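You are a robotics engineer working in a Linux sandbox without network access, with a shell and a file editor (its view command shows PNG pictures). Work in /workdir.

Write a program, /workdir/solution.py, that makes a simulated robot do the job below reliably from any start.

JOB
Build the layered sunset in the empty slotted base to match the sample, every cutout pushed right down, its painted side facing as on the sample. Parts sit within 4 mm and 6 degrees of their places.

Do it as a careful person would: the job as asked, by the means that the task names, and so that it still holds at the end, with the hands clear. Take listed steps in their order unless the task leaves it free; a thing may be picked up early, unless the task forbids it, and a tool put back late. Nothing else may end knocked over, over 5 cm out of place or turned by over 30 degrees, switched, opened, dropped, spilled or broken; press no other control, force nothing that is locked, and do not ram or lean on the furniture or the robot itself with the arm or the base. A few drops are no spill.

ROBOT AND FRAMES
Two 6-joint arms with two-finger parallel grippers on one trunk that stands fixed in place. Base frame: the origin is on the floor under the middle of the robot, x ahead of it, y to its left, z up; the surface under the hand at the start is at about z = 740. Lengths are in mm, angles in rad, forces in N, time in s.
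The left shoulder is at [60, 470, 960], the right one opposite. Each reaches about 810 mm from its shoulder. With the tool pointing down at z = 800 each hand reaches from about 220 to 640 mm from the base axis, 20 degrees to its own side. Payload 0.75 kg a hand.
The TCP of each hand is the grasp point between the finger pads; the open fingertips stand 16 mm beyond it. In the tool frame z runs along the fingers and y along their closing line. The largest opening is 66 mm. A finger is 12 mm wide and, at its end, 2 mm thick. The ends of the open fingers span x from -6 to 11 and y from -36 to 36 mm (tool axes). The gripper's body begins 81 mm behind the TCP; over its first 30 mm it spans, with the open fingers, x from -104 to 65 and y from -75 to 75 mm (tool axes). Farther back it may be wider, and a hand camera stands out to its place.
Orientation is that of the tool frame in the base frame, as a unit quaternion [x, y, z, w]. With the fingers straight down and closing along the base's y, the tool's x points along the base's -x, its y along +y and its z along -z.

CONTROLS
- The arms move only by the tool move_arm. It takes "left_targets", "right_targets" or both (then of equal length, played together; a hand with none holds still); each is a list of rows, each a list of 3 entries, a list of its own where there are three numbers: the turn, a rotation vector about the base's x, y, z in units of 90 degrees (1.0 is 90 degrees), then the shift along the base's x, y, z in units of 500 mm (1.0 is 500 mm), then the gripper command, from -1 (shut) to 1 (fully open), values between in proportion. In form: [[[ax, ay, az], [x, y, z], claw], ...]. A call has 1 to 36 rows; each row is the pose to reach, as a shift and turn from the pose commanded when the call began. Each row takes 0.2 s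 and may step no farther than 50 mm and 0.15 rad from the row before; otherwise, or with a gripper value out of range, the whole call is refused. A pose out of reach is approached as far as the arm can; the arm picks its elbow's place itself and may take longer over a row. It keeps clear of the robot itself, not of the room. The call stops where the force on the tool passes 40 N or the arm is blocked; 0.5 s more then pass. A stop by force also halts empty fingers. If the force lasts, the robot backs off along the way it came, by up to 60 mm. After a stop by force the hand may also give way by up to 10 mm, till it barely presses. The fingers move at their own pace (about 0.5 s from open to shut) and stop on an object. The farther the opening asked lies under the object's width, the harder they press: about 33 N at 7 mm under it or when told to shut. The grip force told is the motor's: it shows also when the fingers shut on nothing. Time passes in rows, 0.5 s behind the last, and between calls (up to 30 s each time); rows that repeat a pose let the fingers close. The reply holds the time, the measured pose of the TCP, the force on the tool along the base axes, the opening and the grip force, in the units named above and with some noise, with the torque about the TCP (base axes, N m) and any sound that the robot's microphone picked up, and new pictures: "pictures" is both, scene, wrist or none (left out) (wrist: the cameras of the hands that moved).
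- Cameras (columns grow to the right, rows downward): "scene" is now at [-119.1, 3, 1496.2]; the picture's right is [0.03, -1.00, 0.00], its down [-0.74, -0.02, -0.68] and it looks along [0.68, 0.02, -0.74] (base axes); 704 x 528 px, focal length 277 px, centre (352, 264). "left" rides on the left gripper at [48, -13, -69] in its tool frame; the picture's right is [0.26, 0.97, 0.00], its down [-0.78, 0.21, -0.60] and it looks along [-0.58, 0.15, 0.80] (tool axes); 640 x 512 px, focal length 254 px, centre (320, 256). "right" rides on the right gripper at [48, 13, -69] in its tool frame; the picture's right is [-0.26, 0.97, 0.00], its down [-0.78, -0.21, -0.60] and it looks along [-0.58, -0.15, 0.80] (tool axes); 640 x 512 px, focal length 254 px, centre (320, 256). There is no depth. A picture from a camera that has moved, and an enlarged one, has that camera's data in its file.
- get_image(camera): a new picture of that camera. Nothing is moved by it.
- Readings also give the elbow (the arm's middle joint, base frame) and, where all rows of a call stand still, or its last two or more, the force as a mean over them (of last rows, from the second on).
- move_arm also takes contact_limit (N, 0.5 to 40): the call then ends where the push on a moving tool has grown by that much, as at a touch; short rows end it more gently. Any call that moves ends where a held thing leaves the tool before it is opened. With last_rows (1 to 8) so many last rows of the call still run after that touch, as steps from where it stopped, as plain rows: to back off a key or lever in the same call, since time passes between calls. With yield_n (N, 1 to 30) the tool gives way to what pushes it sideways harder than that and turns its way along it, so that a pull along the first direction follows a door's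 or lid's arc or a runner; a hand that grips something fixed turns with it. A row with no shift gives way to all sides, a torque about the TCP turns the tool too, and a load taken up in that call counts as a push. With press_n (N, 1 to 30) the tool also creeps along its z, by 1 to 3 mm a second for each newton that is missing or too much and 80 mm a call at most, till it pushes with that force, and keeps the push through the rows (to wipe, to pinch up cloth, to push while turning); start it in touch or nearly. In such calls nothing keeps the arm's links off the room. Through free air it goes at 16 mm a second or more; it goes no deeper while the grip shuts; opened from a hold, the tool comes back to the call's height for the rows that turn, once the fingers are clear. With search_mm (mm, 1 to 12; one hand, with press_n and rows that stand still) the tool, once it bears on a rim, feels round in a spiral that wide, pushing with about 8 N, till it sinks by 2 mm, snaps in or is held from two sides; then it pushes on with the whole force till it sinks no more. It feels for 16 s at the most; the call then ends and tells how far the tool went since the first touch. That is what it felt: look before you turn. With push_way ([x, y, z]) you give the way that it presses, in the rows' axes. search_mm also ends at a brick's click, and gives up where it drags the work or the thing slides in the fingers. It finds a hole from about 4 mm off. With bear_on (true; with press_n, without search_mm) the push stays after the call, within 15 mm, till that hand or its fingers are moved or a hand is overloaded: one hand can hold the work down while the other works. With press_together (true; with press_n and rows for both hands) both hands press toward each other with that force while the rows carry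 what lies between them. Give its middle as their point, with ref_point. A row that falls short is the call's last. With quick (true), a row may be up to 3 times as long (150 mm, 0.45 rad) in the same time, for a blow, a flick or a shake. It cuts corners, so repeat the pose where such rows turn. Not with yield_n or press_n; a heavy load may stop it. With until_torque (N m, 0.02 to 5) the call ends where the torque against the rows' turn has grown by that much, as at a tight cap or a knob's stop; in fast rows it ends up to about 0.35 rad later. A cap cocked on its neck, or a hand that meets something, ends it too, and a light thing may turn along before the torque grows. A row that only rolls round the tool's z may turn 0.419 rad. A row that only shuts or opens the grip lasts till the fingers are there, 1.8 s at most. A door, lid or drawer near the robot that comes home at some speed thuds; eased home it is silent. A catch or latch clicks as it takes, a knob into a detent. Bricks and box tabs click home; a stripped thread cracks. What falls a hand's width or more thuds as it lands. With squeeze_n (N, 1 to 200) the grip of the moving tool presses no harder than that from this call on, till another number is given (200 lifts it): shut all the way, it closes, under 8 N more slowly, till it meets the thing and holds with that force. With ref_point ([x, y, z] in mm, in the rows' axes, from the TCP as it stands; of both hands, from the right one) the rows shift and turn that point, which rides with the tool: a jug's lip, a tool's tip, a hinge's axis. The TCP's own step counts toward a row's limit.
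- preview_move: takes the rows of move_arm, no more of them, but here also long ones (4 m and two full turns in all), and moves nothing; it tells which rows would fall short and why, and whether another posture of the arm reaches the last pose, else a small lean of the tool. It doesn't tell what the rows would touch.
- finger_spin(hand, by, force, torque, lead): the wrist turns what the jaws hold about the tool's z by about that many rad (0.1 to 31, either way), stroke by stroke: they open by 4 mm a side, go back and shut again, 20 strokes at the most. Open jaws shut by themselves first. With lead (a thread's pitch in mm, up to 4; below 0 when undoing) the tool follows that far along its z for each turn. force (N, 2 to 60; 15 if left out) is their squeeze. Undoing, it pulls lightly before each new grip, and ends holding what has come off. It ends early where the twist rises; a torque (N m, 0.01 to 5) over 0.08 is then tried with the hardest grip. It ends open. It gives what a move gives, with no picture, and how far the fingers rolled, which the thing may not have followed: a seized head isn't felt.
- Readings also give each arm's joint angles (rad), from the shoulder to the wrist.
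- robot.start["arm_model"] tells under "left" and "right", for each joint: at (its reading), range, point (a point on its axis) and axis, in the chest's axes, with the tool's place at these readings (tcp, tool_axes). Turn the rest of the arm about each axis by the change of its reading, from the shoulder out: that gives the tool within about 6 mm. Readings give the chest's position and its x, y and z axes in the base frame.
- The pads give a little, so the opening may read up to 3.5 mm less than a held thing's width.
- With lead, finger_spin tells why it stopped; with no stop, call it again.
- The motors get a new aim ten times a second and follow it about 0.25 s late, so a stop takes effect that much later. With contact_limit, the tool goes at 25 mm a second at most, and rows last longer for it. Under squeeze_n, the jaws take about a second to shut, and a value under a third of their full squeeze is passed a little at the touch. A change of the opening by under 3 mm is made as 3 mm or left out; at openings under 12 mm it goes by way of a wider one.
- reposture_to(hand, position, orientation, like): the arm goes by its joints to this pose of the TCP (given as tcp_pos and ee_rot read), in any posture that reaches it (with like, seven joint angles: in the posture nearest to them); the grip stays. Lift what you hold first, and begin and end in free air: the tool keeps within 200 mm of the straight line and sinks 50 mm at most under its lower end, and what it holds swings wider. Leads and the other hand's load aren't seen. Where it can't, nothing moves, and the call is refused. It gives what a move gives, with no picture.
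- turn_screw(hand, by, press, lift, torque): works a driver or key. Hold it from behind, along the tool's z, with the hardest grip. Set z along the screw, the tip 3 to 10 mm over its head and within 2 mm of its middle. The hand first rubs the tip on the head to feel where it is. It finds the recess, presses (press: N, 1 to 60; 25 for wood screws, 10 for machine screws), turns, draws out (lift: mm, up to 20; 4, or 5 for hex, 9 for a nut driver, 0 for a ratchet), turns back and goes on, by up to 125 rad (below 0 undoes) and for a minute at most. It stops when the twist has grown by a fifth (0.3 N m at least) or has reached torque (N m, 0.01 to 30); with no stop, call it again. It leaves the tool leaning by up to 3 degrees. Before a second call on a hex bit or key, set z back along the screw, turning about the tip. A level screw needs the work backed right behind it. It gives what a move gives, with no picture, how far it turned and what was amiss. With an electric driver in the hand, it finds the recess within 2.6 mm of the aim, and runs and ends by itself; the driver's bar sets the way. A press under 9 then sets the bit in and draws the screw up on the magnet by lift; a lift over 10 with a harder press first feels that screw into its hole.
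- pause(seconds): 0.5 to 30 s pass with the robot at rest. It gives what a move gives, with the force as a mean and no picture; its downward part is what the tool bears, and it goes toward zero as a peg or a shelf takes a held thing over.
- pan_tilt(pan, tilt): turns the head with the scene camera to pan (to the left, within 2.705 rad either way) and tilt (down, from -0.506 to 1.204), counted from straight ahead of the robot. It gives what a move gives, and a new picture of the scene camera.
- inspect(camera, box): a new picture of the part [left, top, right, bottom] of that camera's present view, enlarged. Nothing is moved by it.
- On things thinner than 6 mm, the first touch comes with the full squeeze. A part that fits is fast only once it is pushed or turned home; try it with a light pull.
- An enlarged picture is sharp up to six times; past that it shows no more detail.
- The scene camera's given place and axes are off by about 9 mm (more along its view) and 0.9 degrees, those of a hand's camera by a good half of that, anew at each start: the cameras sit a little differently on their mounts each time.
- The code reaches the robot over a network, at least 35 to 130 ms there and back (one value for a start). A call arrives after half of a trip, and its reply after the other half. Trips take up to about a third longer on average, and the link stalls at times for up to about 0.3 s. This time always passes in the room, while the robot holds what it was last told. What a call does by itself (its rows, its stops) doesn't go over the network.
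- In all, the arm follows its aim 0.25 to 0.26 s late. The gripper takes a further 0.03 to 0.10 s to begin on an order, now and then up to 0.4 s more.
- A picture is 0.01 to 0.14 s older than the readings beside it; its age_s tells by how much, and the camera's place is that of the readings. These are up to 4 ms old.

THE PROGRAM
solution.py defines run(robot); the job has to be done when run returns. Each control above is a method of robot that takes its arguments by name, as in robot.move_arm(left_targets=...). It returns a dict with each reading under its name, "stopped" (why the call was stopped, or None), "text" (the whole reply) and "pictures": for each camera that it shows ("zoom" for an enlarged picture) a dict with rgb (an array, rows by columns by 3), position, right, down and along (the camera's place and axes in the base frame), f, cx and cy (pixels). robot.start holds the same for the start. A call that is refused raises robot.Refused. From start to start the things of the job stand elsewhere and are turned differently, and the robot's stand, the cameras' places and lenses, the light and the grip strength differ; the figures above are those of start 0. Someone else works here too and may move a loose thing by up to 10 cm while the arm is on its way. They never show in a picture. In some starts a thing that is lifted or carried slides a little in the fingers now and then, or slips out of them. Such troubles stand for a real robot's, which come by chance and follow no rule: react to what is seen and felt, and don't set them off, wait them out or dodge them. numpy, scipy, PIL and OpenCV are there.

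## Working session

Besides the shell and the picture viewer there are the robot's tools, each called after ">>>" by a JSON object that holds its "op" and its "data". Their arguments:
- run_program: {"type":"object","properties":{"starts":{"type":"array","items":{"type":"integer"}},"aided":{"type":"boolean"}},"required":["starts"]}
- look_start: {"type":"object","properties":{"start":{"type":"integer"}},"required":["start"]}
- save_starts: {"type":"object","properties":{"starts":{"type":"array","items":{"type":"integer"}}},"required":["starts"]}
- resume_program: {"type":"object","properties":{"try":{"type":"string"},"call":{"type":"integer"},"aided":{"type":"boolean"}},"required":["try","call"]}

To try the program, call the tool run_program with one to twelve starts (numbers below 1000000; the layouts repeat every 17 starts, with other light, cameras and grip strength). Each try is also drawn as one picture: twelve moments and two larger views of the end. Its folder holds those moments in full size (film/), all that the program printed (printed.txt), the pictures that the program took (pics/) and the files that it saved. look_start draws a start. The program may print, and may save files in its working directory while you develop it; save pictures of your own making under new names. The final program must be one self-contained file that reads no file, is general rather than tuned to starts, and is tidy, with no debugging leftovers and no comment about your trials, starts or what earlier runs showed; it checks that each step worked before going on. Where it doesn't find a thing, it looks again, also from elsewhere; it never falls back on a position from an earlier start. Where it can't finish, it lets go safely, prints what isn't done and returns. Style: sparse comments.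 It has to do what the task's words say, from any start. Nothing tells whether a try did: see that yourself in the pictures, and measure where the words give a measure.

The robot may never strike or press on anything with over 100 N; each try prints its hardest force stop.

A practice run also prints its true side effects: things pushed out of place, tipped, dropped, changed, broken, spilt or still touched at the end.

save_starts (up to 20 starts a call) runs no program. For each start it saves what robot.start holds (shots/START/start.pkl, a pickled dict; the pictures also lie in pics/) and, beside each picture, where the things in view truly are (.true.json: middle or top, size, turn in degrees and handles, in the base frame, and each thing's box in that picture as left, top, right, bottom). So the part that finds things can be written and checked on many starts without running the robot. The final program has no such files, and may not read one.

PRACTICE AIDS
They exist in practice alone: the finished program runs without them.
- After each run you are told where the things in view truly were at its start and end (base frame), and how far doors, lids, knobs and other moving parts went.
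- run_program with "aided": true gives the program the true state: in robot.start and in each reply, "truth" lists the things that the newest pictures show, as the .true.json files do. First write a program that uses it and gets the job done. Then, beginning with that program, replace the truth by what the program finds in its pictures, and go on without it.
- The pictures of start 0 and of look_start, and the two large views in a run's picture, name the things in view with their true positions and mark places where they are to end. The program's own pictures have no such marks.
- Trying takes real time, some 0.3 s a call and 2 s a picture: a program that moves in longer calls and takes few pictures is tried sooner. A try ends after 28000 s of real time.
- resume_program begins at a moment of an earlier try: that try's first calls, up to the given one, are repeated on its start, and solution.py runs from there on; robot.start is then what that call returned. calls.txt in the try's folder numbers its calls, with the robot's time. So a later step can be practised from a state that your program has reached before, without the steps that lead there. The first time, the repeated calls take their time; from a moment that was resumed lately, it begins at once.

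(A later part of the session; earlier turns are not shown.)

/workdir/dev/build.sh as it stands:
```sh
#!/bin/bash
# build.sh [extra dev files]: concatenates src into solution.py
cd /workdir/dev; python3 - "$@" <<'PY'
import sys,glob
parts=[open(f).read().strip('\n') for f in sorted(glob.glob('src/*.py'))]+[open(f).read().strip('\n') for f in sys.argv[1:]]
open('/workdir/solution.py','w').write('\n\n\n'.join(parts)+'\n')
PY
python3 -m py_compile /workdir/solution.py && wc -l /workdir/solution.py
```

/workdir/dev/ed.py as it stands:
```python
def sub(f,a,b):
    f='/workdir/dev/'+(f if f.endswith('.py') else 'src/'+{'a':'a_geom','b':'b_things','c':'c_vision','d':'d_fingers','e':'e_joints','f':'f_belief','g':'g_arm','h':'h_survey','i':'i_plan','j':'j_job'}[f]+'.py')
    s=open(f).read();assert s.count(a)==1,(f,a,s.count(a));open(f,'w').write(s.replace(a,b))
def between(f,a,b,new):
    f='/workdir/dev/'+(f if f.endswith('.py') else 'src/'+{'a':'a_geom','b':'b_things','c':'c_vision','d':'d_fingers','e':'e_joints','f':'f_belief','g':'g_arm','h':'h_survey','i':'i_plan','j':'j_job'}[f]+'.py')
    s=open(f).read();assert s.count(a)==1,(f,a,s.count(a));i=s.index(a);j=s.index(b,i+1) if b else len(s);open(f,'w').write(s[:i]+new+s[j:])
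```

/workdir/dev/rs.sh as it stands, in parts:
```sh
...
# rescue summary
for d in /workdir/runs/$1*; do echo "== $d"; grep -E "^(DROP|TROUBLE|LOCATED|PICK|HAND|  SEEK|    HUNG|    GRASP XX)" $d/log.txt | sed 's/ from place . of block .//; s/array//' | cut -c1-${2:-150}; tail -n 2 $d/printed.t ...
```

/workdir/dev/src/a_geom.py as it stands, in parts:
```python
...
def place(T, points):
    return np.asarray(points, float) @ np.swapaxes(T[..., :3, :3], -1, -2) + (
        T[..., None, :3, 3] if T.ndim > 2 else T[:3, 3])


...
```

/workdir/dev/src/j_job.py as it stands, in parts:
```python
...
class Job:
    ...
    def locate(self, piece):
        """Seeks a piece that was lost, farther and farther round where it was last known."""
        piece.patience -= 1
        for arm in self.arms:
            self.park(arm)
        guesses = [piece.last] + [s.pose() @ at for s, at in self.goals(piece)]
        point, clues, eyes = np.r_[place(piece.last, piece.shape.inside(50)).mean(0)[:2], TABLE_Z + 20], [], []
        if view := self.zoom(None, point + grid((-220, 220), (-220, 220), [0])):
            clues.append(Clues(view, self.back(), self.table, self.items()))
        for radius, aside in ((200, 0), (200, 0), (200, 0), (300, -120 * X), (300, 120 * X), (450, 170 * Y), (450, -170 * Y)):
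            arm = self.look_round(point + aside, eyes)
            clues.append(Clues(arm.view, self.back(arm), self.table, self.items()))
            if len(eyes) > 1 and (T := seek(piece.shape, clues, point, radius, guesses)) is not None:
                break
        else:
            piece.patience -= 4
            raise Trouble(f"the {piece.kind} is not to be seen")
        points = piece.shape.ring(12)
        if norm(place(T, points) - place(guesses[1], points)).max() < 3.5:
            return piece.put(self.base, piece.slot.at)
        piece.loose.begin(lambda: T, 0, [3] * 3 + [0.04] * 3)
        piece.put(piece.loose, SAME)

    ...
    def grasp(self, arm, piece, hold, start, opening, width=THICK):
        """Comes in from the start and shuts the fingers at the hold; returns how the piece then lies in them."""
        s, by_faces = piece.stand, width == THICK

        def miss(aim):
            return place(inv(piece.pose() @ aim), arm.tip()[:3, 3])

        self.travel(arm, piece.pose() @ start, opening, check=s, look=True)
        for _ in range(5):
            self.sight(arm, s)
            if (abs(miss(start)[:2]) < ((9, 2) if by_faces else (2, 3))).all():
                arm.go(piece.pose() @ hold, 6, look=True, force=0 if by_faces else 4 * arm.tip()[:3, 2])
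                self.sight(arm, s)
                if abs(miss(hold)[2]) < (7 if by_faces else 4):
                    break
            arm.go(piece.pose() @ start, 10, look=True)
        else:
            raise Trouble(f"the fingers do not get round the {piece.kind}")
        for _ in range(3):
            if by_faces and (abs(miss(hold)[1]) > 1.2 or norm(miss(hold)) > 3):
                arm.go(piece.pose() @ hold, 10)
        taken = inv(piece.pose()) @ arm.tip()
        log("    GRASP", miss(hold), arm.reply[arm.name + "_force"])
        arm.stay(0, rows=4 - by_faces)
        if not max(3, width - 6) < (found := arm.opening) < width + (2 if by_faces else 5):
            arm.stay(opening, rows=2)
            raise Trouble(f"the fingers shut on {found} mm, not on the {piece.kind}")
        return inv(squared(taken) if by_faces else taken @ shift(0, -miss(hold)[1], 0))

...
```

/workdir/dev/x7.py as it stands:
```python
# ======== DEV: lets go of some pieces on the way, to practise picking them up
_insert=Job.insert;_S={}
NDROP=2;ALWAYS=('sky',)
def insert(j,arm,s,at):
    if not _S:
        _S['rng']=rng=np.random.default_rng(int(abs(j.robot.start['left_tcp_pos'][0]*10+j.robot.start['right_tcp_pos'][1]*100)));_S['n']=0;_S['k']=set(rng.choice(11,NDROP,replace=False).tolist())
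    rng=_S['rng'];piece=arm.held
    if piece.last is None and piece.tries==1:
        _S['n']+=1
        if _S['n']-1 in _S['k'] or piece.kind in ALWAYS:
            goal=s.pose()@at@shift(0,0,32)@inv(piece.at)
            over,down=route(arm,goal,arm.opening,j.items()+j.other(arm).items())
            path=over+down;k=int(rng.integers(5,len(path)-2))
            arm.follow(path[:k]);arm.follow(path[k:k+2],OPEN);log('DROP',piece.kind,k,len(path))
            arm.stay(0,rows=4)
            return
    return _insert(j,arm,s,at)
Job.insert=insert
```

View /workdir/pics/t.png

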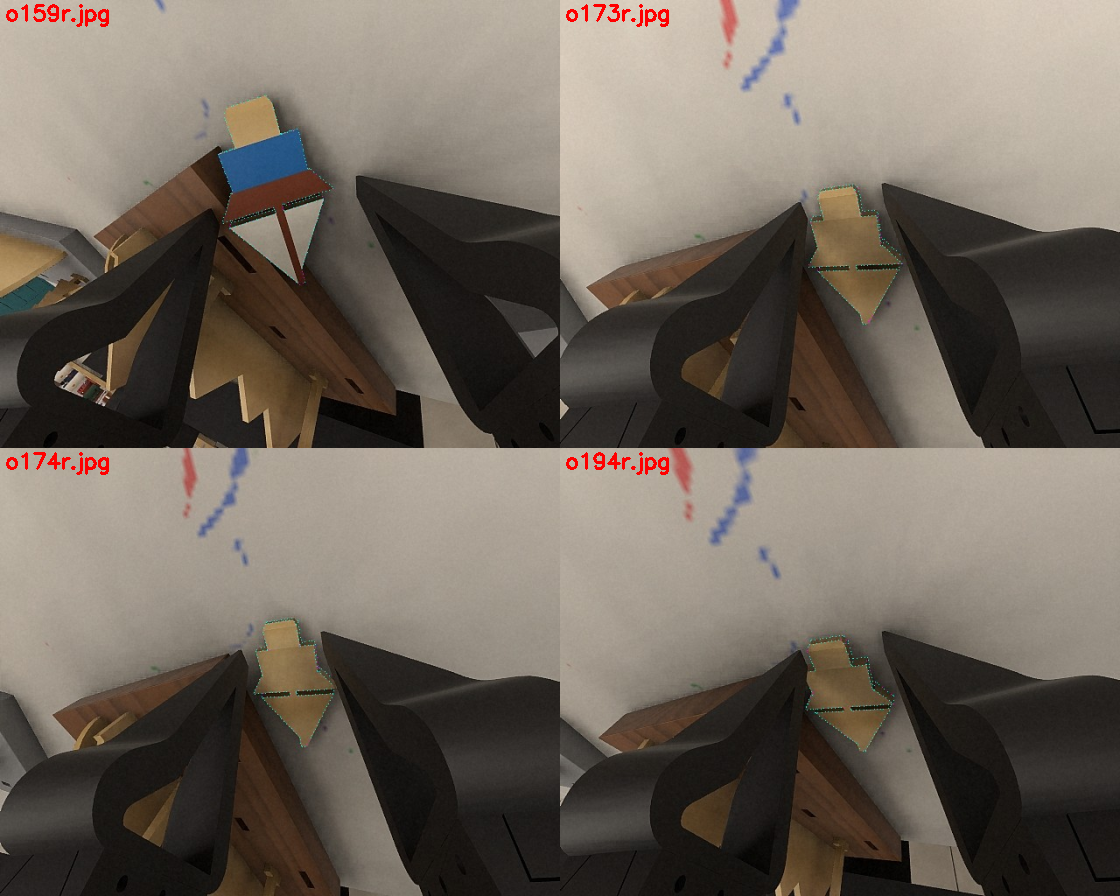

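```bash
cd /workdir/dev; cat > /tmp/e5.py <<'EOF'
import sys; sys.path.insert(0,'/workdir/dev')
from ed import *
sub('j',"abs(miss(hold)[2]) < (7 if by_faces else 4)","abs(miss(hold)[2]) < 7")
sub('j',"width + (2 if by_faces else 5)","width + (2 if s.board else 6)")
sub('j',"place(guesses[1], points)).max() < 3.5","place(guesses[1], points)).max() < 2.5")
sub('x7.py',"NDROP=2;","NDROP=3;")
EOF
python3 /tmp/e5.py; ./build.sh dbg.py x7.py; rm -rf src_bak7; cp -r src src_bak7
```

```text
2256 /workdir/solution.py
```

>>> {"op": "run_program", "data": {"starts": [0,1,2,4,6,9], "aided": true}}

```text
start 0: the program ran to its end; ended at 951 s after 409 calls; force stops 0; side effects: none; picture: runs/038_start0/film.png
truly, at the start (base frame, mm): slotted base middle [442.0, -63.0, 752.0], turned -15.0 degrees; sky panel middle [484.0, 275.0, 828.0], turned -96.0 degrees; lighthouse cutout middle [439.0, 375.0, 793.0], turned -96.0 degrees; cloud cutout middle [430.0, 291.0, 804.0], turned -96.0 degrees; tall pine cutout middle [420.0, 196.0, 791.0], turned -96.0 degrees; hill cutout middle [380.0, 341.0, 773.0], turned -96.0 degrees; short pine cutout middle [366.0, 207.0, 779.0], turned -96.0 degrees; mountain cutout middle [550.0, -345.0, 788.0], turned -87.0 degrees; sun cutout middle [490.0, -258.0, 804.0], turned -87.0 degrees; sailboat cutout middle [495.0, -348.0, 788.0], turned -87.0 degrees; cloud cutout middle [499.0, -437.0, 804.0], turned -87.0 degrees; wave cutout middle [440.0, -350.0, 763.0], turned -87.0 degrees; drying block middle [429.0, 281.0, 750.0], turned -96.0 degrees; drying block middle [495.0, -348.0, 750.0], turned -87.0 degrees
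truly, at the end (base frame, mm): slotted base middle [339.0, -37.0, 752.0], turned -48.0 degrees; sky panel middle [381.0, 1.0, 832.0], turned -48.0 degrees; lighthouse cutout middle [380.0, -124.0, 797.0], turned -48.0 degrees; cloud cutout middle [315.0, 33.0, 808.0], turned -48.0 degrees; tall pine cutout middle [232.0, -1.0, 795.0], turned -48.0 degrees; hill cutout middle [274.0, -6.0, 777.0], turned -48.0 degrees; short pine cutout middle [267.0, -40.0, 783.0], turned -48.0 degrees; mountain cutout middle [339.0, -37.0, 792.0], turned -48.0 degrees; sun cutout middle [360.0, -18.0, 808.0], turned -48.0 degrees; sailboat cutout middle [336.0, -75.0, 792.0], turned -48.0 degrees; cloud cutout middle [406.0, -69.0, 808.0], turned -48.0 degrees; wave cutout middle [333.0, -113.0, 767.0], turned -48.0 degrees; drying block middle [428.0, 281.0, 750.0], turned -96.0 degrees; drying block middle [491.0, -348.0, 750.0], turned -87.0 degrees
Looking again: the lighthouse does not go into its slot
Looking again: the lighthouse has slipped from the fingers
Looking again: the sun has slipped from the fingers
Looking again: the sky has slipped from the fingers
The sunset is built.
calls 409 cpu 181 placed 11 fell ['sky', 'lighthouse', 'sun']

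start 1: the program ran to its end; ended at 1014 s after 374 calls; force stops 0; side effects: none; picture: runs/038_start1/film.png
truly, at the start (base frame, mm): slotted base middle [420.0, 88.0, 752.0], turned -95.0 degrees; sky panel middle [520.0, 398.0, 828.0], turned -94.0 degrees; lighthouse cutout middle [471.0, 496.0, 793.0], turned -94.0 degrees; cloud cutout middle [465.0, 411.0, 804.0], turned -94.0 degrees; tall pine cutout middle [459.0, 317.0, 791.0], turned -94.0 degrees; hill cutout middle [414.0, 460.0, 773.0], turned -94.0 degrees; short pine cutout middle [405.0, 325.0, 779.0], turned -94.0 degrees; mountain cutout middle [526.0, -243.0, 788.0], turned -108.0 degrees; sun cutout middle [501.0, -141.0, 804.0], turned -108.0 degrees; sailboat cutout middle [473.0, -227.0, 788.0], turned -108.0 degrees; cloud cutout middle [446.0, -312.0, 804.0], turned -108.0 degrees; wave cutout middle [421.0, -210.0, 763.0], turned -108.0 degrees; drying block middle [465.0, 401.0, 750.0], turned -94.0 degrees; drying block middle [473.0, -227.0, 750.0], turned -108.0 degrees
truly, at the end (base frame, mm): slotted base middle [279.0, 42.0, 752.0], turned -91.0 degrees; sky panel middle [334.0, 40.0, 832.0], turned -91.0 degrees; lighthouse cutout middle [248.0, -50.0, 797.0], turned -91.0 degrees; cloud cutout middle [308.0, 109.0, 808.0], turned -91.0 degrees; tall pine cutout middle [225.0, 141.0, 795.0], turned -91.0 degrees; hill cutout middle [252.0, 109.0, 777.0], turned -91.0 degrees; short pine cutout middle [224.0, 89.0, 783.0], turned -91.0 degrees; mountain cutout middle [279.0, 41.0, 792.0], turned -91.0 degrees; sun cutout middle [306.0, 41.0, 808.0], turned -92.0 degrees; sailboat cutout middle [250.0, 16.0, 792.0], turned -91.0 degrees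; cloud cutout middle [305.0, -27.0, 808.0], turned -91.0 degrees; wave cutout middle [221.0, -9.0, 767.0], turned -91.0 degrees; drying block middle [465.0, 401.0, 750.0], turned -94.0 degrees
Looking again: the short pine has slipped from the fingers
Looking again: the lighthouse has slipped from the fingers
Looking again: the sky has slipped from the fingers
Looking again: the sky from place 1 of block 1 is not where it was
Looking again: the sky from place 1 of block 1 is not where it was
The sunset is built.
calls 374 cpu 213 placed 11 fell ['sky', 'lighthouse', 'short pine']

start 2: the program ran to its end; ended at 1646 s after 743 calls; force stops 12, the hardest at 48 N; side effects: none; picture: runs/038_start2/film.png
truly, at the start (base frame, mm): slotted base middle [476.0, 75.0, 752.0], turned -32.0 degrees; sky panel middle [507.0, 371.0, 828.0], turned -114.0 degrees; lighthouse cutout middle [495.0, 480.0, 793.0], turned -114.0 degrees; cloud cutout middle [460.0, 402.0, 804.0], turned -114.0 degrees; tall pine cutout middle [422.0, 315.0, 791.0], turned -114.0 degrees; hill cutout middle [428.0, 466.0, 773.0], turned -114.0 degrees; short pine cutout middle [374.0, 342.0, 779.0], turned -114.0 degrees; mountain cutout middle [588.0, -276.0, 788.0], turned -75.0 degrees; sun cutout middle [512.0, -203.0, 804.0], turned -75.0 degrees; sailboat cutout middle [535.0, -290.0, 788.0], turned -75.0 degrees; cloud cutout middle [557.0, -377.0, 804.0], turned -75.0 degrees; wave cutout middle [481.0, -304.0, 763.0], turned -75.0 degrees; drying block middle [456.0, 393.0, 750.0], turned -114.0 degrees; drying block middle [535.0, -290.0, 750.0], turned -75.0 degrees
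truly, at the end (base frame, mm): slotted base middle [319.0, -26.0, 752.0], turned -62.0 degrees; sky panel middle [504.0, 371.0, 828.0], turned -114.0 degrees; lighthouse cutout middle [338.0, -120.0, 797.0], turned -62.0 degrees; cloud cutout middle [311.0, 47.0, 808.0], turned -61.0 degrees; tall pine cutout middle [420.0, 316.0, 791.0], turned -114.0 degrees; hill cutout middle [263.0, 19.0, 777.0], turned -62.0 degrees; short pine cutout middle [248.0, -12.0, 783.0], turned -61.0 degrees; mountain cutout middle [319.0, -25.0, 792.0], turned -62.0 degrees; sun cutout middle [344.0, -13.0, 808.0], turned -62.0 degrees; sailboat cutout middle [307.0, -62.0, 792.0], turned -62.0 degrees; cloud cutout middle [376.0, -72.0, 808.0], turned -61.0 degrees; wave cutout middle [295.0, -98.0, 767.0], turned -62.0 degrees; drying block middle [454.0, 394.0, 750.0], turned -114.0 degrees
anded pose is now the measured one
Looking again: a move was stopped: stopped in row 4 (left hand): the force on the tool passed its limit at 45 N (the readings are from after the stop); the commanded pose is now the measured one
Looking again: a move was stopped: stopped in row 3 (left hand): the force on the tool passed its limit at 43 N (the readings are from after the stop); the commanded pose is now the measured one
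Looking again: a move was stopped: stopped in row 4 (left hand): the force on the tool passed its limit at 41 N (the readings are from after the stop); the commanded pose is now the measured one
Looking again: a move was stopped: stopped in row 4 (left hand): the force on the tool passed its limit at 48 N (the readings are from after the stop); the commanded pose is now the measured one
Looking again: a move was stopped: stopped in row 6 (left hand): the force on the tool passed its limit at 40 N (the readings are from after the stop); the commanded pose is now the measured one
Looking again: a move was stopped: stopped in row 3 (left hand): the force on the tool passed its limit at 42 N (the readings are from after the stop); the commanded pose is now the measured one
Looking again: the base is not where it was
Looking again: a move was stopped: stopped in row 4 (left hand): the force on the tool passed its limit at 44 N (the readings are from after the stop); the commanded pose is now the measured one
Looking again: the hands find no hold on the base
Looking again: the hands find no hold on the base
Looking again: the hands find no hold on the base
Looking again: the hands find no hold on the base
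Looking again: the hands find no hold on the base
Looking again: the hands find no hold on the base
Looking again: the hands find no hold on the base
Looking again: a move was stopped: stopped in row 1 (left hand): the force on the tool passed its limit at 40 N (the readings are from after the stop); the commanded pose is now the measured one
Looking again: a move was stopped: stopped in row 4 (left hand): the force on the tool passed its limit at 41 N (the readings are from after the stop); the commanded pose is now the measured one
Looking again: a move was stopped: stopped in row 4 (left hand): the force on the tool passed its limit at 44 N (the readings are from after the stop); the commanded pose is now the measured one
Not done; missing from the base: sky, tall pine
calls 743 cpu 319 placed 9 fell ['sky', 'lighthouse', 'sun', 'sailboat']

start 4: the program ran to its end; ended at 848 s after 312 calls; force stops 0; side effects: none; picture: runs/038_start4/film.png
truly, at the start (base frame, mm): slotted base middle [336.0, 46.0, 752.0], turned -179.0 degrees; sky panel middle [479.0, 273.0, 828.0], turned -107.0 degrees; lighthouse cutout middle [455.0, 381.0, 793.0], turned -107.0 degrees; cloud cutout middle [430.0, 299.0, 804.0], turned -107.0 degrees; tall pine cutout middle [401.0, 209.0, 791.0], turned -107.0 degrees; hill cutout middle [391.0, 359.0, 773.0], turned -107.0 degrees; short pine cutout middle [350.0, 230.0, 779.0], turned -107.0 degrees; mountain cutout middle [422.0, -211.0, 788.0], turned -73.0 degrees; sun cutout middle [343.0, -141.0, 804.0], turned -73.0 degrees; sailboat cutout middle [369.0, -227.0, 788.0], turned -73.0 degrees; cloud cutout middle [396.0, -313.0, 804.0], turned -73.0 degrees; wave cutout middle [317.0, -243.0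, 763.0], turned -73.0 degrees; drying block middle [427.0, 290.0, 750.0], turned -107.0 degrees; drying block middle [369.0, -227.0, 750.0], turned -73.0 degrees; glued sunset sample middle [639.0, -31.0, 862.0], turned -92.0 degrees
truly, at the end (base frame, mm): slotted base middle [335.0, -3.0, 752.0], turned -178.0 degrees; sky panel middle [337.0, -59.0, 832.0], turned -178.0 degrees; lighthouse cutout middle [242.0, 21.0, 797.0], turned -178.0 degrees; cloud cutout middle [268.0, -33.0, 808.0], turned -178.0 degrees; tall pine cutout middle [431.0, 56.0, 795.0], turned -178.0 degrees; hill cutout middle [400.0, 27.0, 777.0], turned -178.0 degrees; short pine cutout middle [380.0, 54.0, 783.0], turned -178.0 degrees; mountain cutout middle [335.0, -3.0, 792.0], turned -178.0 degrees; sun cutout middle [336.0, -31.0, 808.0], turned -178.0 degrees; sailboat cutout middle [308.0, 24.0, 792.0], turned -178.0 degrees; cloud cutout middle [404.0, -29.0, 808.0], turned -178.0 degrees; wave cutout middle [281.0, 51.0, 767.0], turned -178.0 degrees; drying block middle [426.0, 290.0, 750.0], turned -108.0 degrees; drying block middle [367.0, -229.0, 750.0], turned -73.0 degrees
Looking again: the short pine has slipped from the fingers
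Looking again: the lighthouse has slipped from the fingers
Looking again: the sun has slipped from the fingers
Looking again: the sky has slipped from the fingers
The sunset is built.
calls 312 cpu 178 placed 11 fell ['sky', 'lighthouse', 'short pine', 'sun']

start 6: the program ran to its end; ended at 767 s after 276 calls; force stops 0; side effects: none; picture: runs/038_start6/film.png
truly, at the start (base frame, mm): slotted base middle [455.0, 82.0, 752.0], turned -5.0 degrees; sky panel middle [587.0, 320.0, 828.0], turned -95.0 degrees; lighthouse cutout middle [540.0, 419.0, 793.0], turned -95.0 degrees; cloud cutout middle [533.0, 335.0, 804.0], turned -95.0 degrees; tall pine cutout middle [524.0, 240.0, 791.0], turned -95.0 degrees; hill cutout middle [482.0, 384.0, 773.0], turned -95.0 degrees; short pine cutout middle [470.0, 250.0, 779.0], turned -95.0 degrees; mountain cutout middle [459.0, -192.0, 788.0], turned -94.0 degrees; sun cutout middle [410.0, -98.0, 804.0], turned -94.0 degrees; sailboat cutout middle [404.0, -188.0, 788.0], turned -94.0 degrees; cloud cutout middle [398.0, -278.0, 804.0], turned -94.0 degrees; wave cutout middle [349.0, -185.0, 763.0], turned -94.0 degrees; drying block middle [532.0, 325.0, 750.0], turned -95.0 degrees; drying block middle [404.0, -188.0, 750.0], turned -94.0 degrees
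truly, at the end (base frame, mm): slotted base middle [400.0, 19.0, 752.0], turned -5.0 degrees; sky panel middle [404.0, 75.0, 832.0], turned -5.0 degrees; lighthouse cutout middle [488.0, -17.0, 797.0], turned -5.0 degrees; cloud cutout middle [469.0, 41.0, 808.0], turned -5.0 degrees; tall pine cutout middle [297.0, -29.0, 795.0], turned -4.0 degrees; hill cutout middle [332.0, -4.0, 777.0], turned -5.0 degrees; short pine cutout middle [349.0, -33.0, 783.0], turned -4.0 degrees; mountain cutout middle [399.0, 19.0, 792.0], turned -5.0 degrees; sun cutout middle [401.0, 47.0, 808.0], turned -4.0 degrees; sailboat cutout middle [423.0, -11.0, 792.0], turned -5.0 degrees; cloud cutout middle [334.0, 52.0, 808.0], turned -5.0 degrees; wave cutout middle [446.0, -41.0, 767.0], turned -5.0 degrees
Looking again: the hill has slipped from the fingers
Looking again: the mountain has slipped from the fingers
Looking again: the sky has slipped from the fingers
The sunset is built.
calls 276 cpu 147 placed 11 fell ['sky', 'hill', 'mountain']

start 9: the program ran to its end; ended at 1081 s after 346 calls; force stops 0; side effects: none; picture: runs/038_start9/film.png
truly, at the start (base frame, mm): slotted base middle [448.0, -5.0, 752.0], turned 36.0 degrees; sky panel middle [366.0, 308.0, 828.0], turned -97.0 degrees; lighthouse cutout middle [323.0, 409.0, 793.0], turned -97.0 degrees; cloud cutout middle [313.0, 325.0, 804.0], turned -97.0 degrees; tall pine cutout middle [301.0, 230.0, 791.0], turned -97.0 degrees; hill cutout middle [263.0, 376.0, 773.0], turned -97.0 degrees; short pine cutout middle [247.0, 242.0, 779.0], turned -97.0 degrees; mountain cutout middle [457.0, -286.0, 788.0], turned -74.0 degrees; sun cutout middle [379.0, -215.0, 804.0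], turned -74.0 degrees; sailboat cutout middle [404.0, -301.0, 788.0], turned -74.0 degrees; cloud cutout middle [430.0, -388.0, 804.0], turned -74.0 degrees; wave cutout middle [351.0, -317.0, 763.0], turned -74.0 degrees; drying block middle [311.0, 315.0, 750.0], turned -97.0 degrees; drying block middle [404.0, -301.0, 750.0], turned -74.0 degrees
truly, at the end (base frame, mm): slotted base middle [320.0, 18.0, 752.0], turned 63.0 degrees; sky panel middle [270.0, 43.0, 832.0], turned 63.0 degrees; lighthouse cutout middle [387.0, 87.0, 798.0], turned 63.0 degrees; cloud cutout middle [326.0, 91.0, 808.0], turned 63.0 degrees; tall pine cutout middle [324.0, -95.0, 795.0], turned 63.0 degrees; hill cutout middle [314.0, -53.0, 777.0], turned 63.0 degrees; short pine cutout middle [348.0, -49.0, 783.0], turned 63.0 degrees; mountain cutout middle [320.0, 18.0, 792.0], turned 63.0 degrees; sun cutout middle [295.0, 31.0, 808.0], turned 63.0 degrees; sailboat cutout middle [356.0, 28.0, 792.0], turned 62.0 degrees; cloud cutout middle [257.0, -34.0, 812.0], turned 63.0 degrees; wave cutout middle [393.0, 38.0, 767.0], turned 63.0 degrees; drying block middle [311.0, 315.0, 750.0], turned -97.0 degrees; drying block middle [403.0, -302.0, 750.0], turned -74.0 degrees
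Looking again: the short pine has slipped from the fingers
Looking again: the fingers shut on 0.0 mm, not on the short pine
Looking again: the sun has slipped from the fingers
Looking again: the sky has slipped from the fingers
Looking again: the sky is not to be seen
The sunset is built.
calls 346 cpu 299 placed 11 fell ['sky', 'short pine', 'sun']
```

```bash
cd /workdir/dev; grep -E "^(DROP|TROUBLE|LOCATED|PICK|HAND|SLID|FETCH| INSERT|  HANDLE)" /workdir/runs/038_start2/log.txt | sed 's/ from place . of block .//; s/array//' | cut -c1-135 | awk '/DROP sky/{f=1} f' | head -32; echo; awk '/^FETCH cloud/{n++} n==2' /workdir/runs/038_start9/log.txt | grep -v "^  #\|sight b"| head -32 | cut -c1-130; grep CHECK /workdir/runs/038_start9/log.txt | grep cloud
```

```text
DROP sky 13 36
TROUBLE #255 the sky has slipped from the fingers
TROUBLE #263 the block 2 is not where it was
LOCATED #265 sky ('sky', ([503.5, 377.7, 769.2]), 'normal 86')
PICK sky left w 6.0 hold [ 40.   0. 115.] z [0.41, 0.0, -0.91] at [483.  352.8 886.7] down 29 D 469 cpu 143
 INSERT sky D 521
TROUBLE #299 a move was stopped: stopped in row 3 (left hand): the force on the tool passed its limit at 44 N (the readings are from af
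 INSERT sky D 479
FETCH sky left hold [  0.   0. 125.] z [0.41, 0.0, -0.91] D 495 cpu 162
 INSERT sky D 486
TROUBLE #348 a move was stopped: stopped in row 4 (left hand): the force on the tool passed its limit at 42 N (the readings are from af
 INSERT sky D 454
TROUBLE #359 a move was stopped: stopped in row 4 (left hand): the force on the tool passed its limit at 45 N (the readings are from af
 INSERT sky D 491
FETCH sky left hold [-40.   0. 115.] z [0.62, 0.0, -0.79] D 524 cpu 181
 INSERT sky D 395
TROUBLE #412 a move was stopped: stopped in row 3 (left hand): the force on the tool passed its limit at 43 N (the readings are from af
 INSERT sky D 519
FETCH sky left hold [  0.   0. 125.] z [0.05, 0.0, -1.0] D 479 cpu 197
 INSERT sky D 565
TROUBLE #469 a move was stopped: stopped in row 4 (left hand): the force on the tool passed its limit at 41 N (the readings are from af
 INSERT sky D 524
TROUBLE #477 a move was stopped: stopped in row 4 (left hand): the force on the tool passed its limit at 48 N (the readings are from af
 INSERT sky D 476
FETCH sky left hold [ 40.   0. 115.] z [0.62, 0.0, -0.79] D 490 cpu 214
 INSERT sky D 473
TROUBLE #512 a move was stopped: stopped in row 6 (left hand): the force on the tool passed its limit at 40 N (the readings are from af
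 INSERT sky D 467
TROUBLE #520 a move was stopped: stopped in row 3 (left hand): the force on the tool passed its limit at 42 N (the readings are from af
HAND_OVER from left 5.3
HANDED [21.1, 5.3]
 INSERT sky D 508

FETCH cloud right hold [ 0.  0. 81.] z [0.05, 0.0, -1.0] D 385 cpu 163
    GRASP [-1.1 -0.5  1.9] [0.2, -0.2, 1.2]
 INSERT cloud D 483
   #252 piece cloud 0.80 n106 [-0.1  0.3 -0.1 -0.2  0.1 -0.4]
   #252 piece cloud 0.92 n122 [-0.3  0.2 -1.5 -0.1 -0.1 -0.2]
    scores 0.47 0.62 [ 0.1 -0.1 -1.4  0.  -0.2  0.2]
    SIDE left 0.44 board 0.80 piece 0.00 n0 [ 0. -0.  0.  0.  0.  0.]
    SIDE None 0.44 board 0.86 piece 0.94 n61 [-0.7  0.  -1.8  0.2 -0.1  0. ]
   #255 piece cloud 0.93 n125 [ 0.5 -0.1  0.1 -0.1 -0.1  0.1]
   #255 TAB [[-0.2, -1.2, 15.9]] [-0.3 -0.1 -0.7] w 5.4 F [0.5, 1.2, 2.5]
    HOVER [[0.6, -0.4, 2.8]]
   #257 piece cloud 0.92 n121 [0.  0.  0.  0.1 0.1 0.1]
   #257 piece cloud 0.90 n121 [-0.1  0.1  0.5  0.1  0.1  0.1]
    scores 0.63 0.63 [-0.2  0.1  0.5 -0.   0.  -0. ]
   #257 TAB [[0.5, -0.3, -7.4]] [0.1 0.1 0.1] w 5.4 F [1.9, 1.2, 2.1]
   #258 piece cloud 0.93 n115 [ 0.1  0.   0.   0.2 -0.1  0.1]
   #258 piece cloud 0.93 n116 [-0.1  0.1  0.4  0.  -0.3  0. ]
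    scores 0.64 0.64 [ 0.1  0.   0.4 -0.  -0.2  0. ]
   #258 TAB [[-0.8, -0.2, -13.5]] [ 0.   0.3 -0.1] w 5.4 F [0.2, 1.6, 13.3]
   #261 piece cloud 0.95 n130 [-0.4  0.   0.7 -0.   0.  -0.1]
    PROUD 0.7
FETCH sky left hold [  0.   0. 125.] z [-0.05, 0.0, -1.0] D 376 cpu 169
    GRASP [0.5 1.  0.8] [0.0, -0.8, 1.9]
DROP sky 33 45
TROUBLE #271 the sky has slipped from the fingers
  scene base 0.42
  scene block 1 0.97
  scene block 2 1.0
  scene sample 0.81
SURVEY [('base', array([279.8,   5.9,  90.1])), ('block 1', array([310.2, 314.8, -97.1])), ('block 2', array([ 399.3, -302.7,  -73
LOCATE sky [274.   52.  949.1]
TROUBLE #276 the base is not where it was
    CHECK cloud 0.84/61 0.4
    CHECK cloud 0.00/0 0.0
    CHECK cloud 0.31/116 1.0
    CHECK cloud 0.44/32 1.5
    CHECK cloud 0.61/57 -2.8
```

```bash
cd /workdir/dev; awk '/DROP sky/{f=1} f' /workdir/runs/038_start2/log.txt | awk '/INSERT sky/{n++} n==1' | grep "TAB\|SIDE\|TROUBLE\|sight base" | head -14 | cut -c1-130; echo;  awk '/DROP sky/{f=1} f' /workdir/runs/038_start9/log.txt | grep -E "^(DROP|TROUBLE|LOCATED|PICK|HAND|SURVEY|  SEEK|  scene base|    CHECK cloud)|sight base" | sed 's/ from place . of block .//; s/array//' | cut -c1-110 | head -48; N=$(awk '/DROP sky/{f=1} f' /workdir/runs/038_start2/log.txt | grep -m2 " TAB" | tail -1 | sed 's/.*#\([0-9]*\).*/\1/'); python3 - <<EOF
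import cv2,glob,numpy as np
a=sorted(glob.glob('/workdir/runs/038_start2/o%03d*.jpg'%$N))[0]
b=sorted(glob.glob('/workdir/runs/038_start9/o*.jpg'))
ims=[cv2.resize(cv2.imread(f),(600,480)) for f in [a,glob.glob('/workdir/runs/038_start9/o276*')[0],b[-3],b[-1]]]
cv2.imwrite('/workdir/pics/t.png',np.vstack([np.hstack(ims[:2]),np.hstack(ims[2:])]))
EOF
```

```text
   #271 sight base 0.77 n205 [ 0.3  0.3  0.2  0.  -0.   0.1]
   #272 sight base 0.81 n496 [-0.3 -0.1  0.1  0.1  0.   0.1]
    SIDE right 0.58 board 0.67 piece 0.99 n202 [-1.1 -0.  -2.7 -0.2  0.1 -0.1]
   #274 TAB [[0.3, 4.0, 20.6], [0.3, 4.7, 20.6]] [0.4 0.  0.3] w 5.3 F [-1.1, 1.0, 5.7]
   #281 sight base 0.83 n470 [ 0.4  0.3  0.1 -0.   0.   0. ]
    SIDE right 0.57 board 0.76 piece 0.97 n216 [ 3.4 -0.1  8.6  0.6  2.7 -0.1]
   #283 TAB [[8.8, 0.4, 23.8], [8.8, 1.9, 23.3]] [0.5 0.2 0.5] w 5.3 F [-1.9, 5.0, 32.2]
   #284 sight base 0.82 n485 [-0.4 -0.1  0.2 -0.   0.  -0. ]
    SIDE right 0.57 board 0.77 piece 0.98 n190 [ 0.7  0.   1.5  0.4  1.4 -0.1]
   #286 TAB [[4.9, 0.6, 25.1], [4.9, 0.1, 24.2]] [ 0.9  0.3 -0.2] w 5.3 F [5.0, -8.7, 14.4]
   #293 sight base 0.79 n505 [ 0.2  0.1  0.  -0.  -0.  -0.1]
    SIDE right 0.56 board 0.75 piece 0.99 n209 [-1.2  0.  26.6  0.   1.8  0.1]
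   #295 TAB [[1.5, -0.9, 25.9], [1.4, 0.1, 23.9]] [-0.9  0.7  0.4] w 5.3 F [0.7, 1.7, 36.0]
   #296 sight base 0.78 n518 [ 0.1 -0.1  0.1 -0.  -0.  -0. ]

DROP sky 33 45
TROUBLE #271 the sky has slipped from the fingers
  scene base 0.42
SURVEY [('base', ([279.8,   5.9,  90.1])), ('block 1', array([310.2, 314.8, -97.1])), ('block 2', array([ 399.
TROUBLE #276 the base is not where it was
   #276 sight base 0.24 n200 [-0.6 -0.8  0.2 -0.   0.  -0.1]
TROUBLE #279 the base is not where it was
   #279 sight base 0.23 n247 [-0.6 -2.6  0.2 -0.2  0.1  0.7]
  SEEK paint 25.3 ['0.62/151', '0.26/67', '0.25/67'] [336.7  37.4 782.7]
TROUBLE #282 the base is not where it was
   #282 sight base 0.35 n288 [ 0.3  0.1  0.   0.  -0.   0. ]
  SEEK paint -16.5 ['0.41/40', '0.42/34', '0.62/66', '0.54/79'] [329.3  28.9 757.2]
TROUBLE #284 the base is not where it was
   #284 sight base 0.31 n150 [-0.1 -0.3  0.4 -0.1  0.  -0.2]
  SEEK paint -2.5 ['0.32/83', '0.39/96', '0.34/181', '0.34/192', '0.35/66'] [353.1  25.2 834.8]
TROUBLE #287 the base is not where it was
   #287 sight base 0.22 n201 [ 0.4 -0.  -0.2 -0.   0.  -0.1]
  SEEK paint -16.9 ['0.37/34', '0.42/32', '0.72/62', '0.53/73', '0.32/9', '0.62/106'] [330.6  27.4 754.9]
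TROUBLE #290 the base is not where it was
   #290 sight base 0.33 n56 [ 0.2  0.2 -0.  -0.  -0.  -0.1]
  SEEK paint -19.3 ['0.41/39', '0.42/32', '0.40/55', '0.48/67', '0.41/14', '0.43/78', '0.39/25'] [320.4  32.4 
TROUBLE #293 the base is not where it was
   #293 sight base 0.28 n155 [ 0.2 -0.4  0.1 -0.  -0.   0. ]
  SEEK paint -42.5 ['0.34/106', '0.38/90', '0.26/80', '0.44/85', '0.38/60', '0.31/96', '0.45/53', '0.34/42'] [
TROUBLE #293 the sky is not to be seen
LOCATED #293 sky None
  scene base 0.49
SURVEY [('base', ([317.3,  15.8,  62.2])), ('block 1', array([310.7, 314.9, -97.1])), ('block 2', array([ 399.
TROUBLE #298 the base is not where it was
   #298 sight base 0.41 n329 [ 1.5  0.5 -0.4  0.  -0.1  0.1]
TROUBLE #301 the base is not where it was
   #301 sight base 0.51 n560 [ 1.2  0.9 -0.  -0.  -0.1  0.1]
  SEEK paint 16.2 ['0.98/371', '0.99/259', '0.95/270'] [282.9  27.4 844. ]
LOCATED #301 sky ('sky', ([263.6,  12. , 780.7]), 'normal 74')
PICK sky right w 6.0 hold [-40.   0. 115.] z [0.52, 0.0, -0.86] at [296.9  -0.8 897.1] down 23 D 515 cpu 286
   #307 sight base 0.89 n218 [ 0.8  0.7  0.1  0.1 -0.1  0.1]
   #308 sight base 0.79 n652 [ 0.7  0.6  0.1  0.2  0.  -0.1]
   #312 sight base 0.70 n624 [ 0.3  0.2 -0.1 -0.  -0.   0.1]
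   #313 sight base 0.72 n628 [-0.1  0.2  0.1  0.1  0.  -0. ]
   #316 sight base 0.79 n924 [ 0.1 -0.2  0.2 -0.1  0.  -0.1]
   #324 sight base 0.82 n794 [ 0.7  0.5  0.   0.  -0.   0.1]
   #325 sight base 0.86 n869 [-0.2  0.1  0.2  0.1  0.1 -0. ]
   #330 sight base 0.87 n854 [-0.   0.2 -0.1  0.   0.1 -0. ]
   #331 sight base 0.86 n817 [ 0.   0.1  0.1  0.1  0.  -0. ]
   #335 sight base 0.83 n1047 [ 0.1  0.1  0.1 -0.   0.1  0. ]
   #337 sight base 0.88 n833 [-0.1  0.   0.4 -0.  -0.1  0.1]
    CHECK cloud 0.84/61 0.4
    CHECK cloud 0.00/0 0.0
```

View /workdir/pics/t.png

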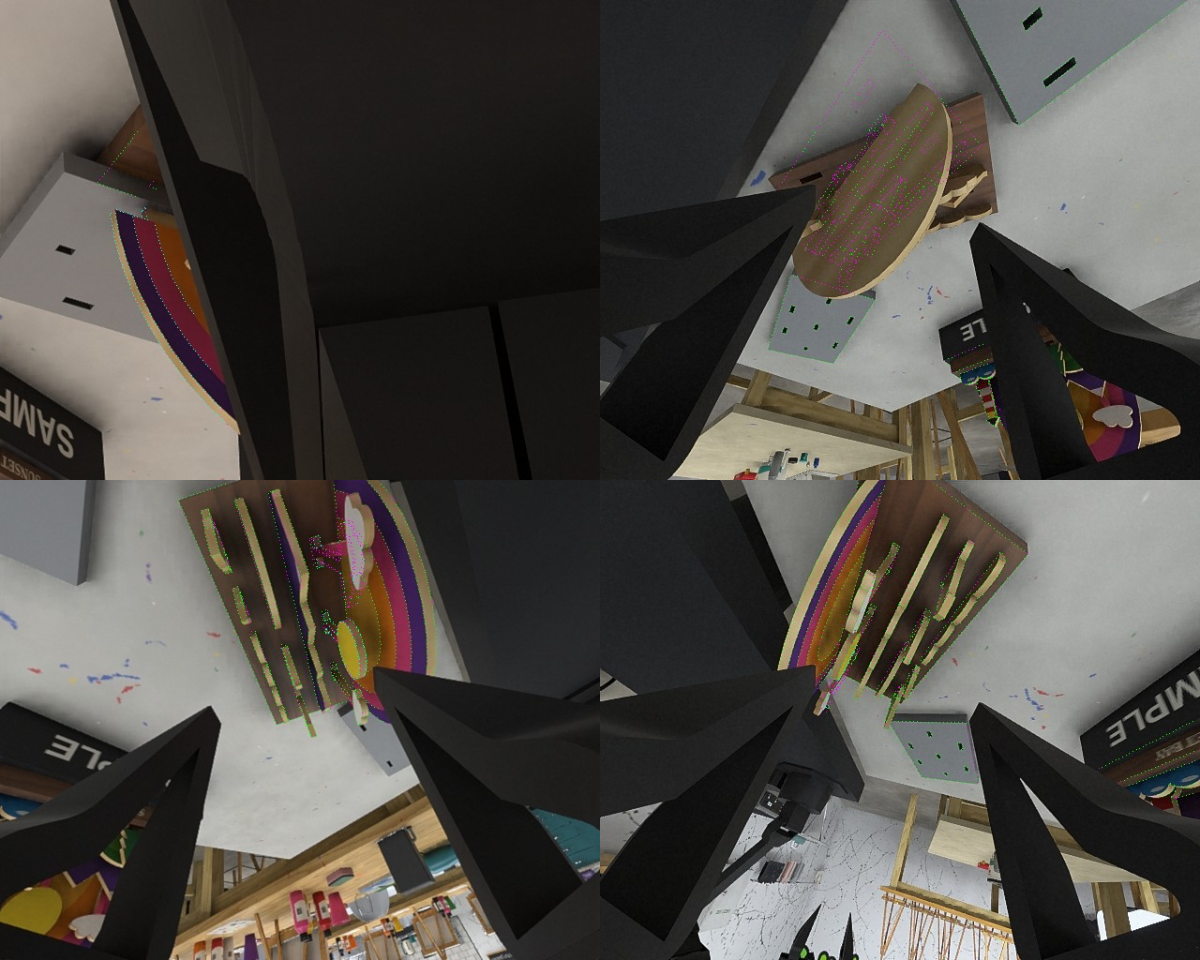

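```bash
cd /workdir/runs/038_start2; ls o28[0-6]* ; python3 - <<EOF
import cv2,glob,numpy as np
fs=[glob.glob('o282*')[0],glob.glob('o294*')[0]]
ims=[cv2.resize(cv2.imread(f),(700,560)) for f in fs]
cv2.imwrite('/workdir/pics/t.png',np.hstack(ims))
EOF
```

```text
o281l.jpg
o283z.jpg
o284l.jpg
o286z.jpgTraceback (most recent call last):
  File "<stdin>", line 2, in <module>
IndexError: list index out of range
```

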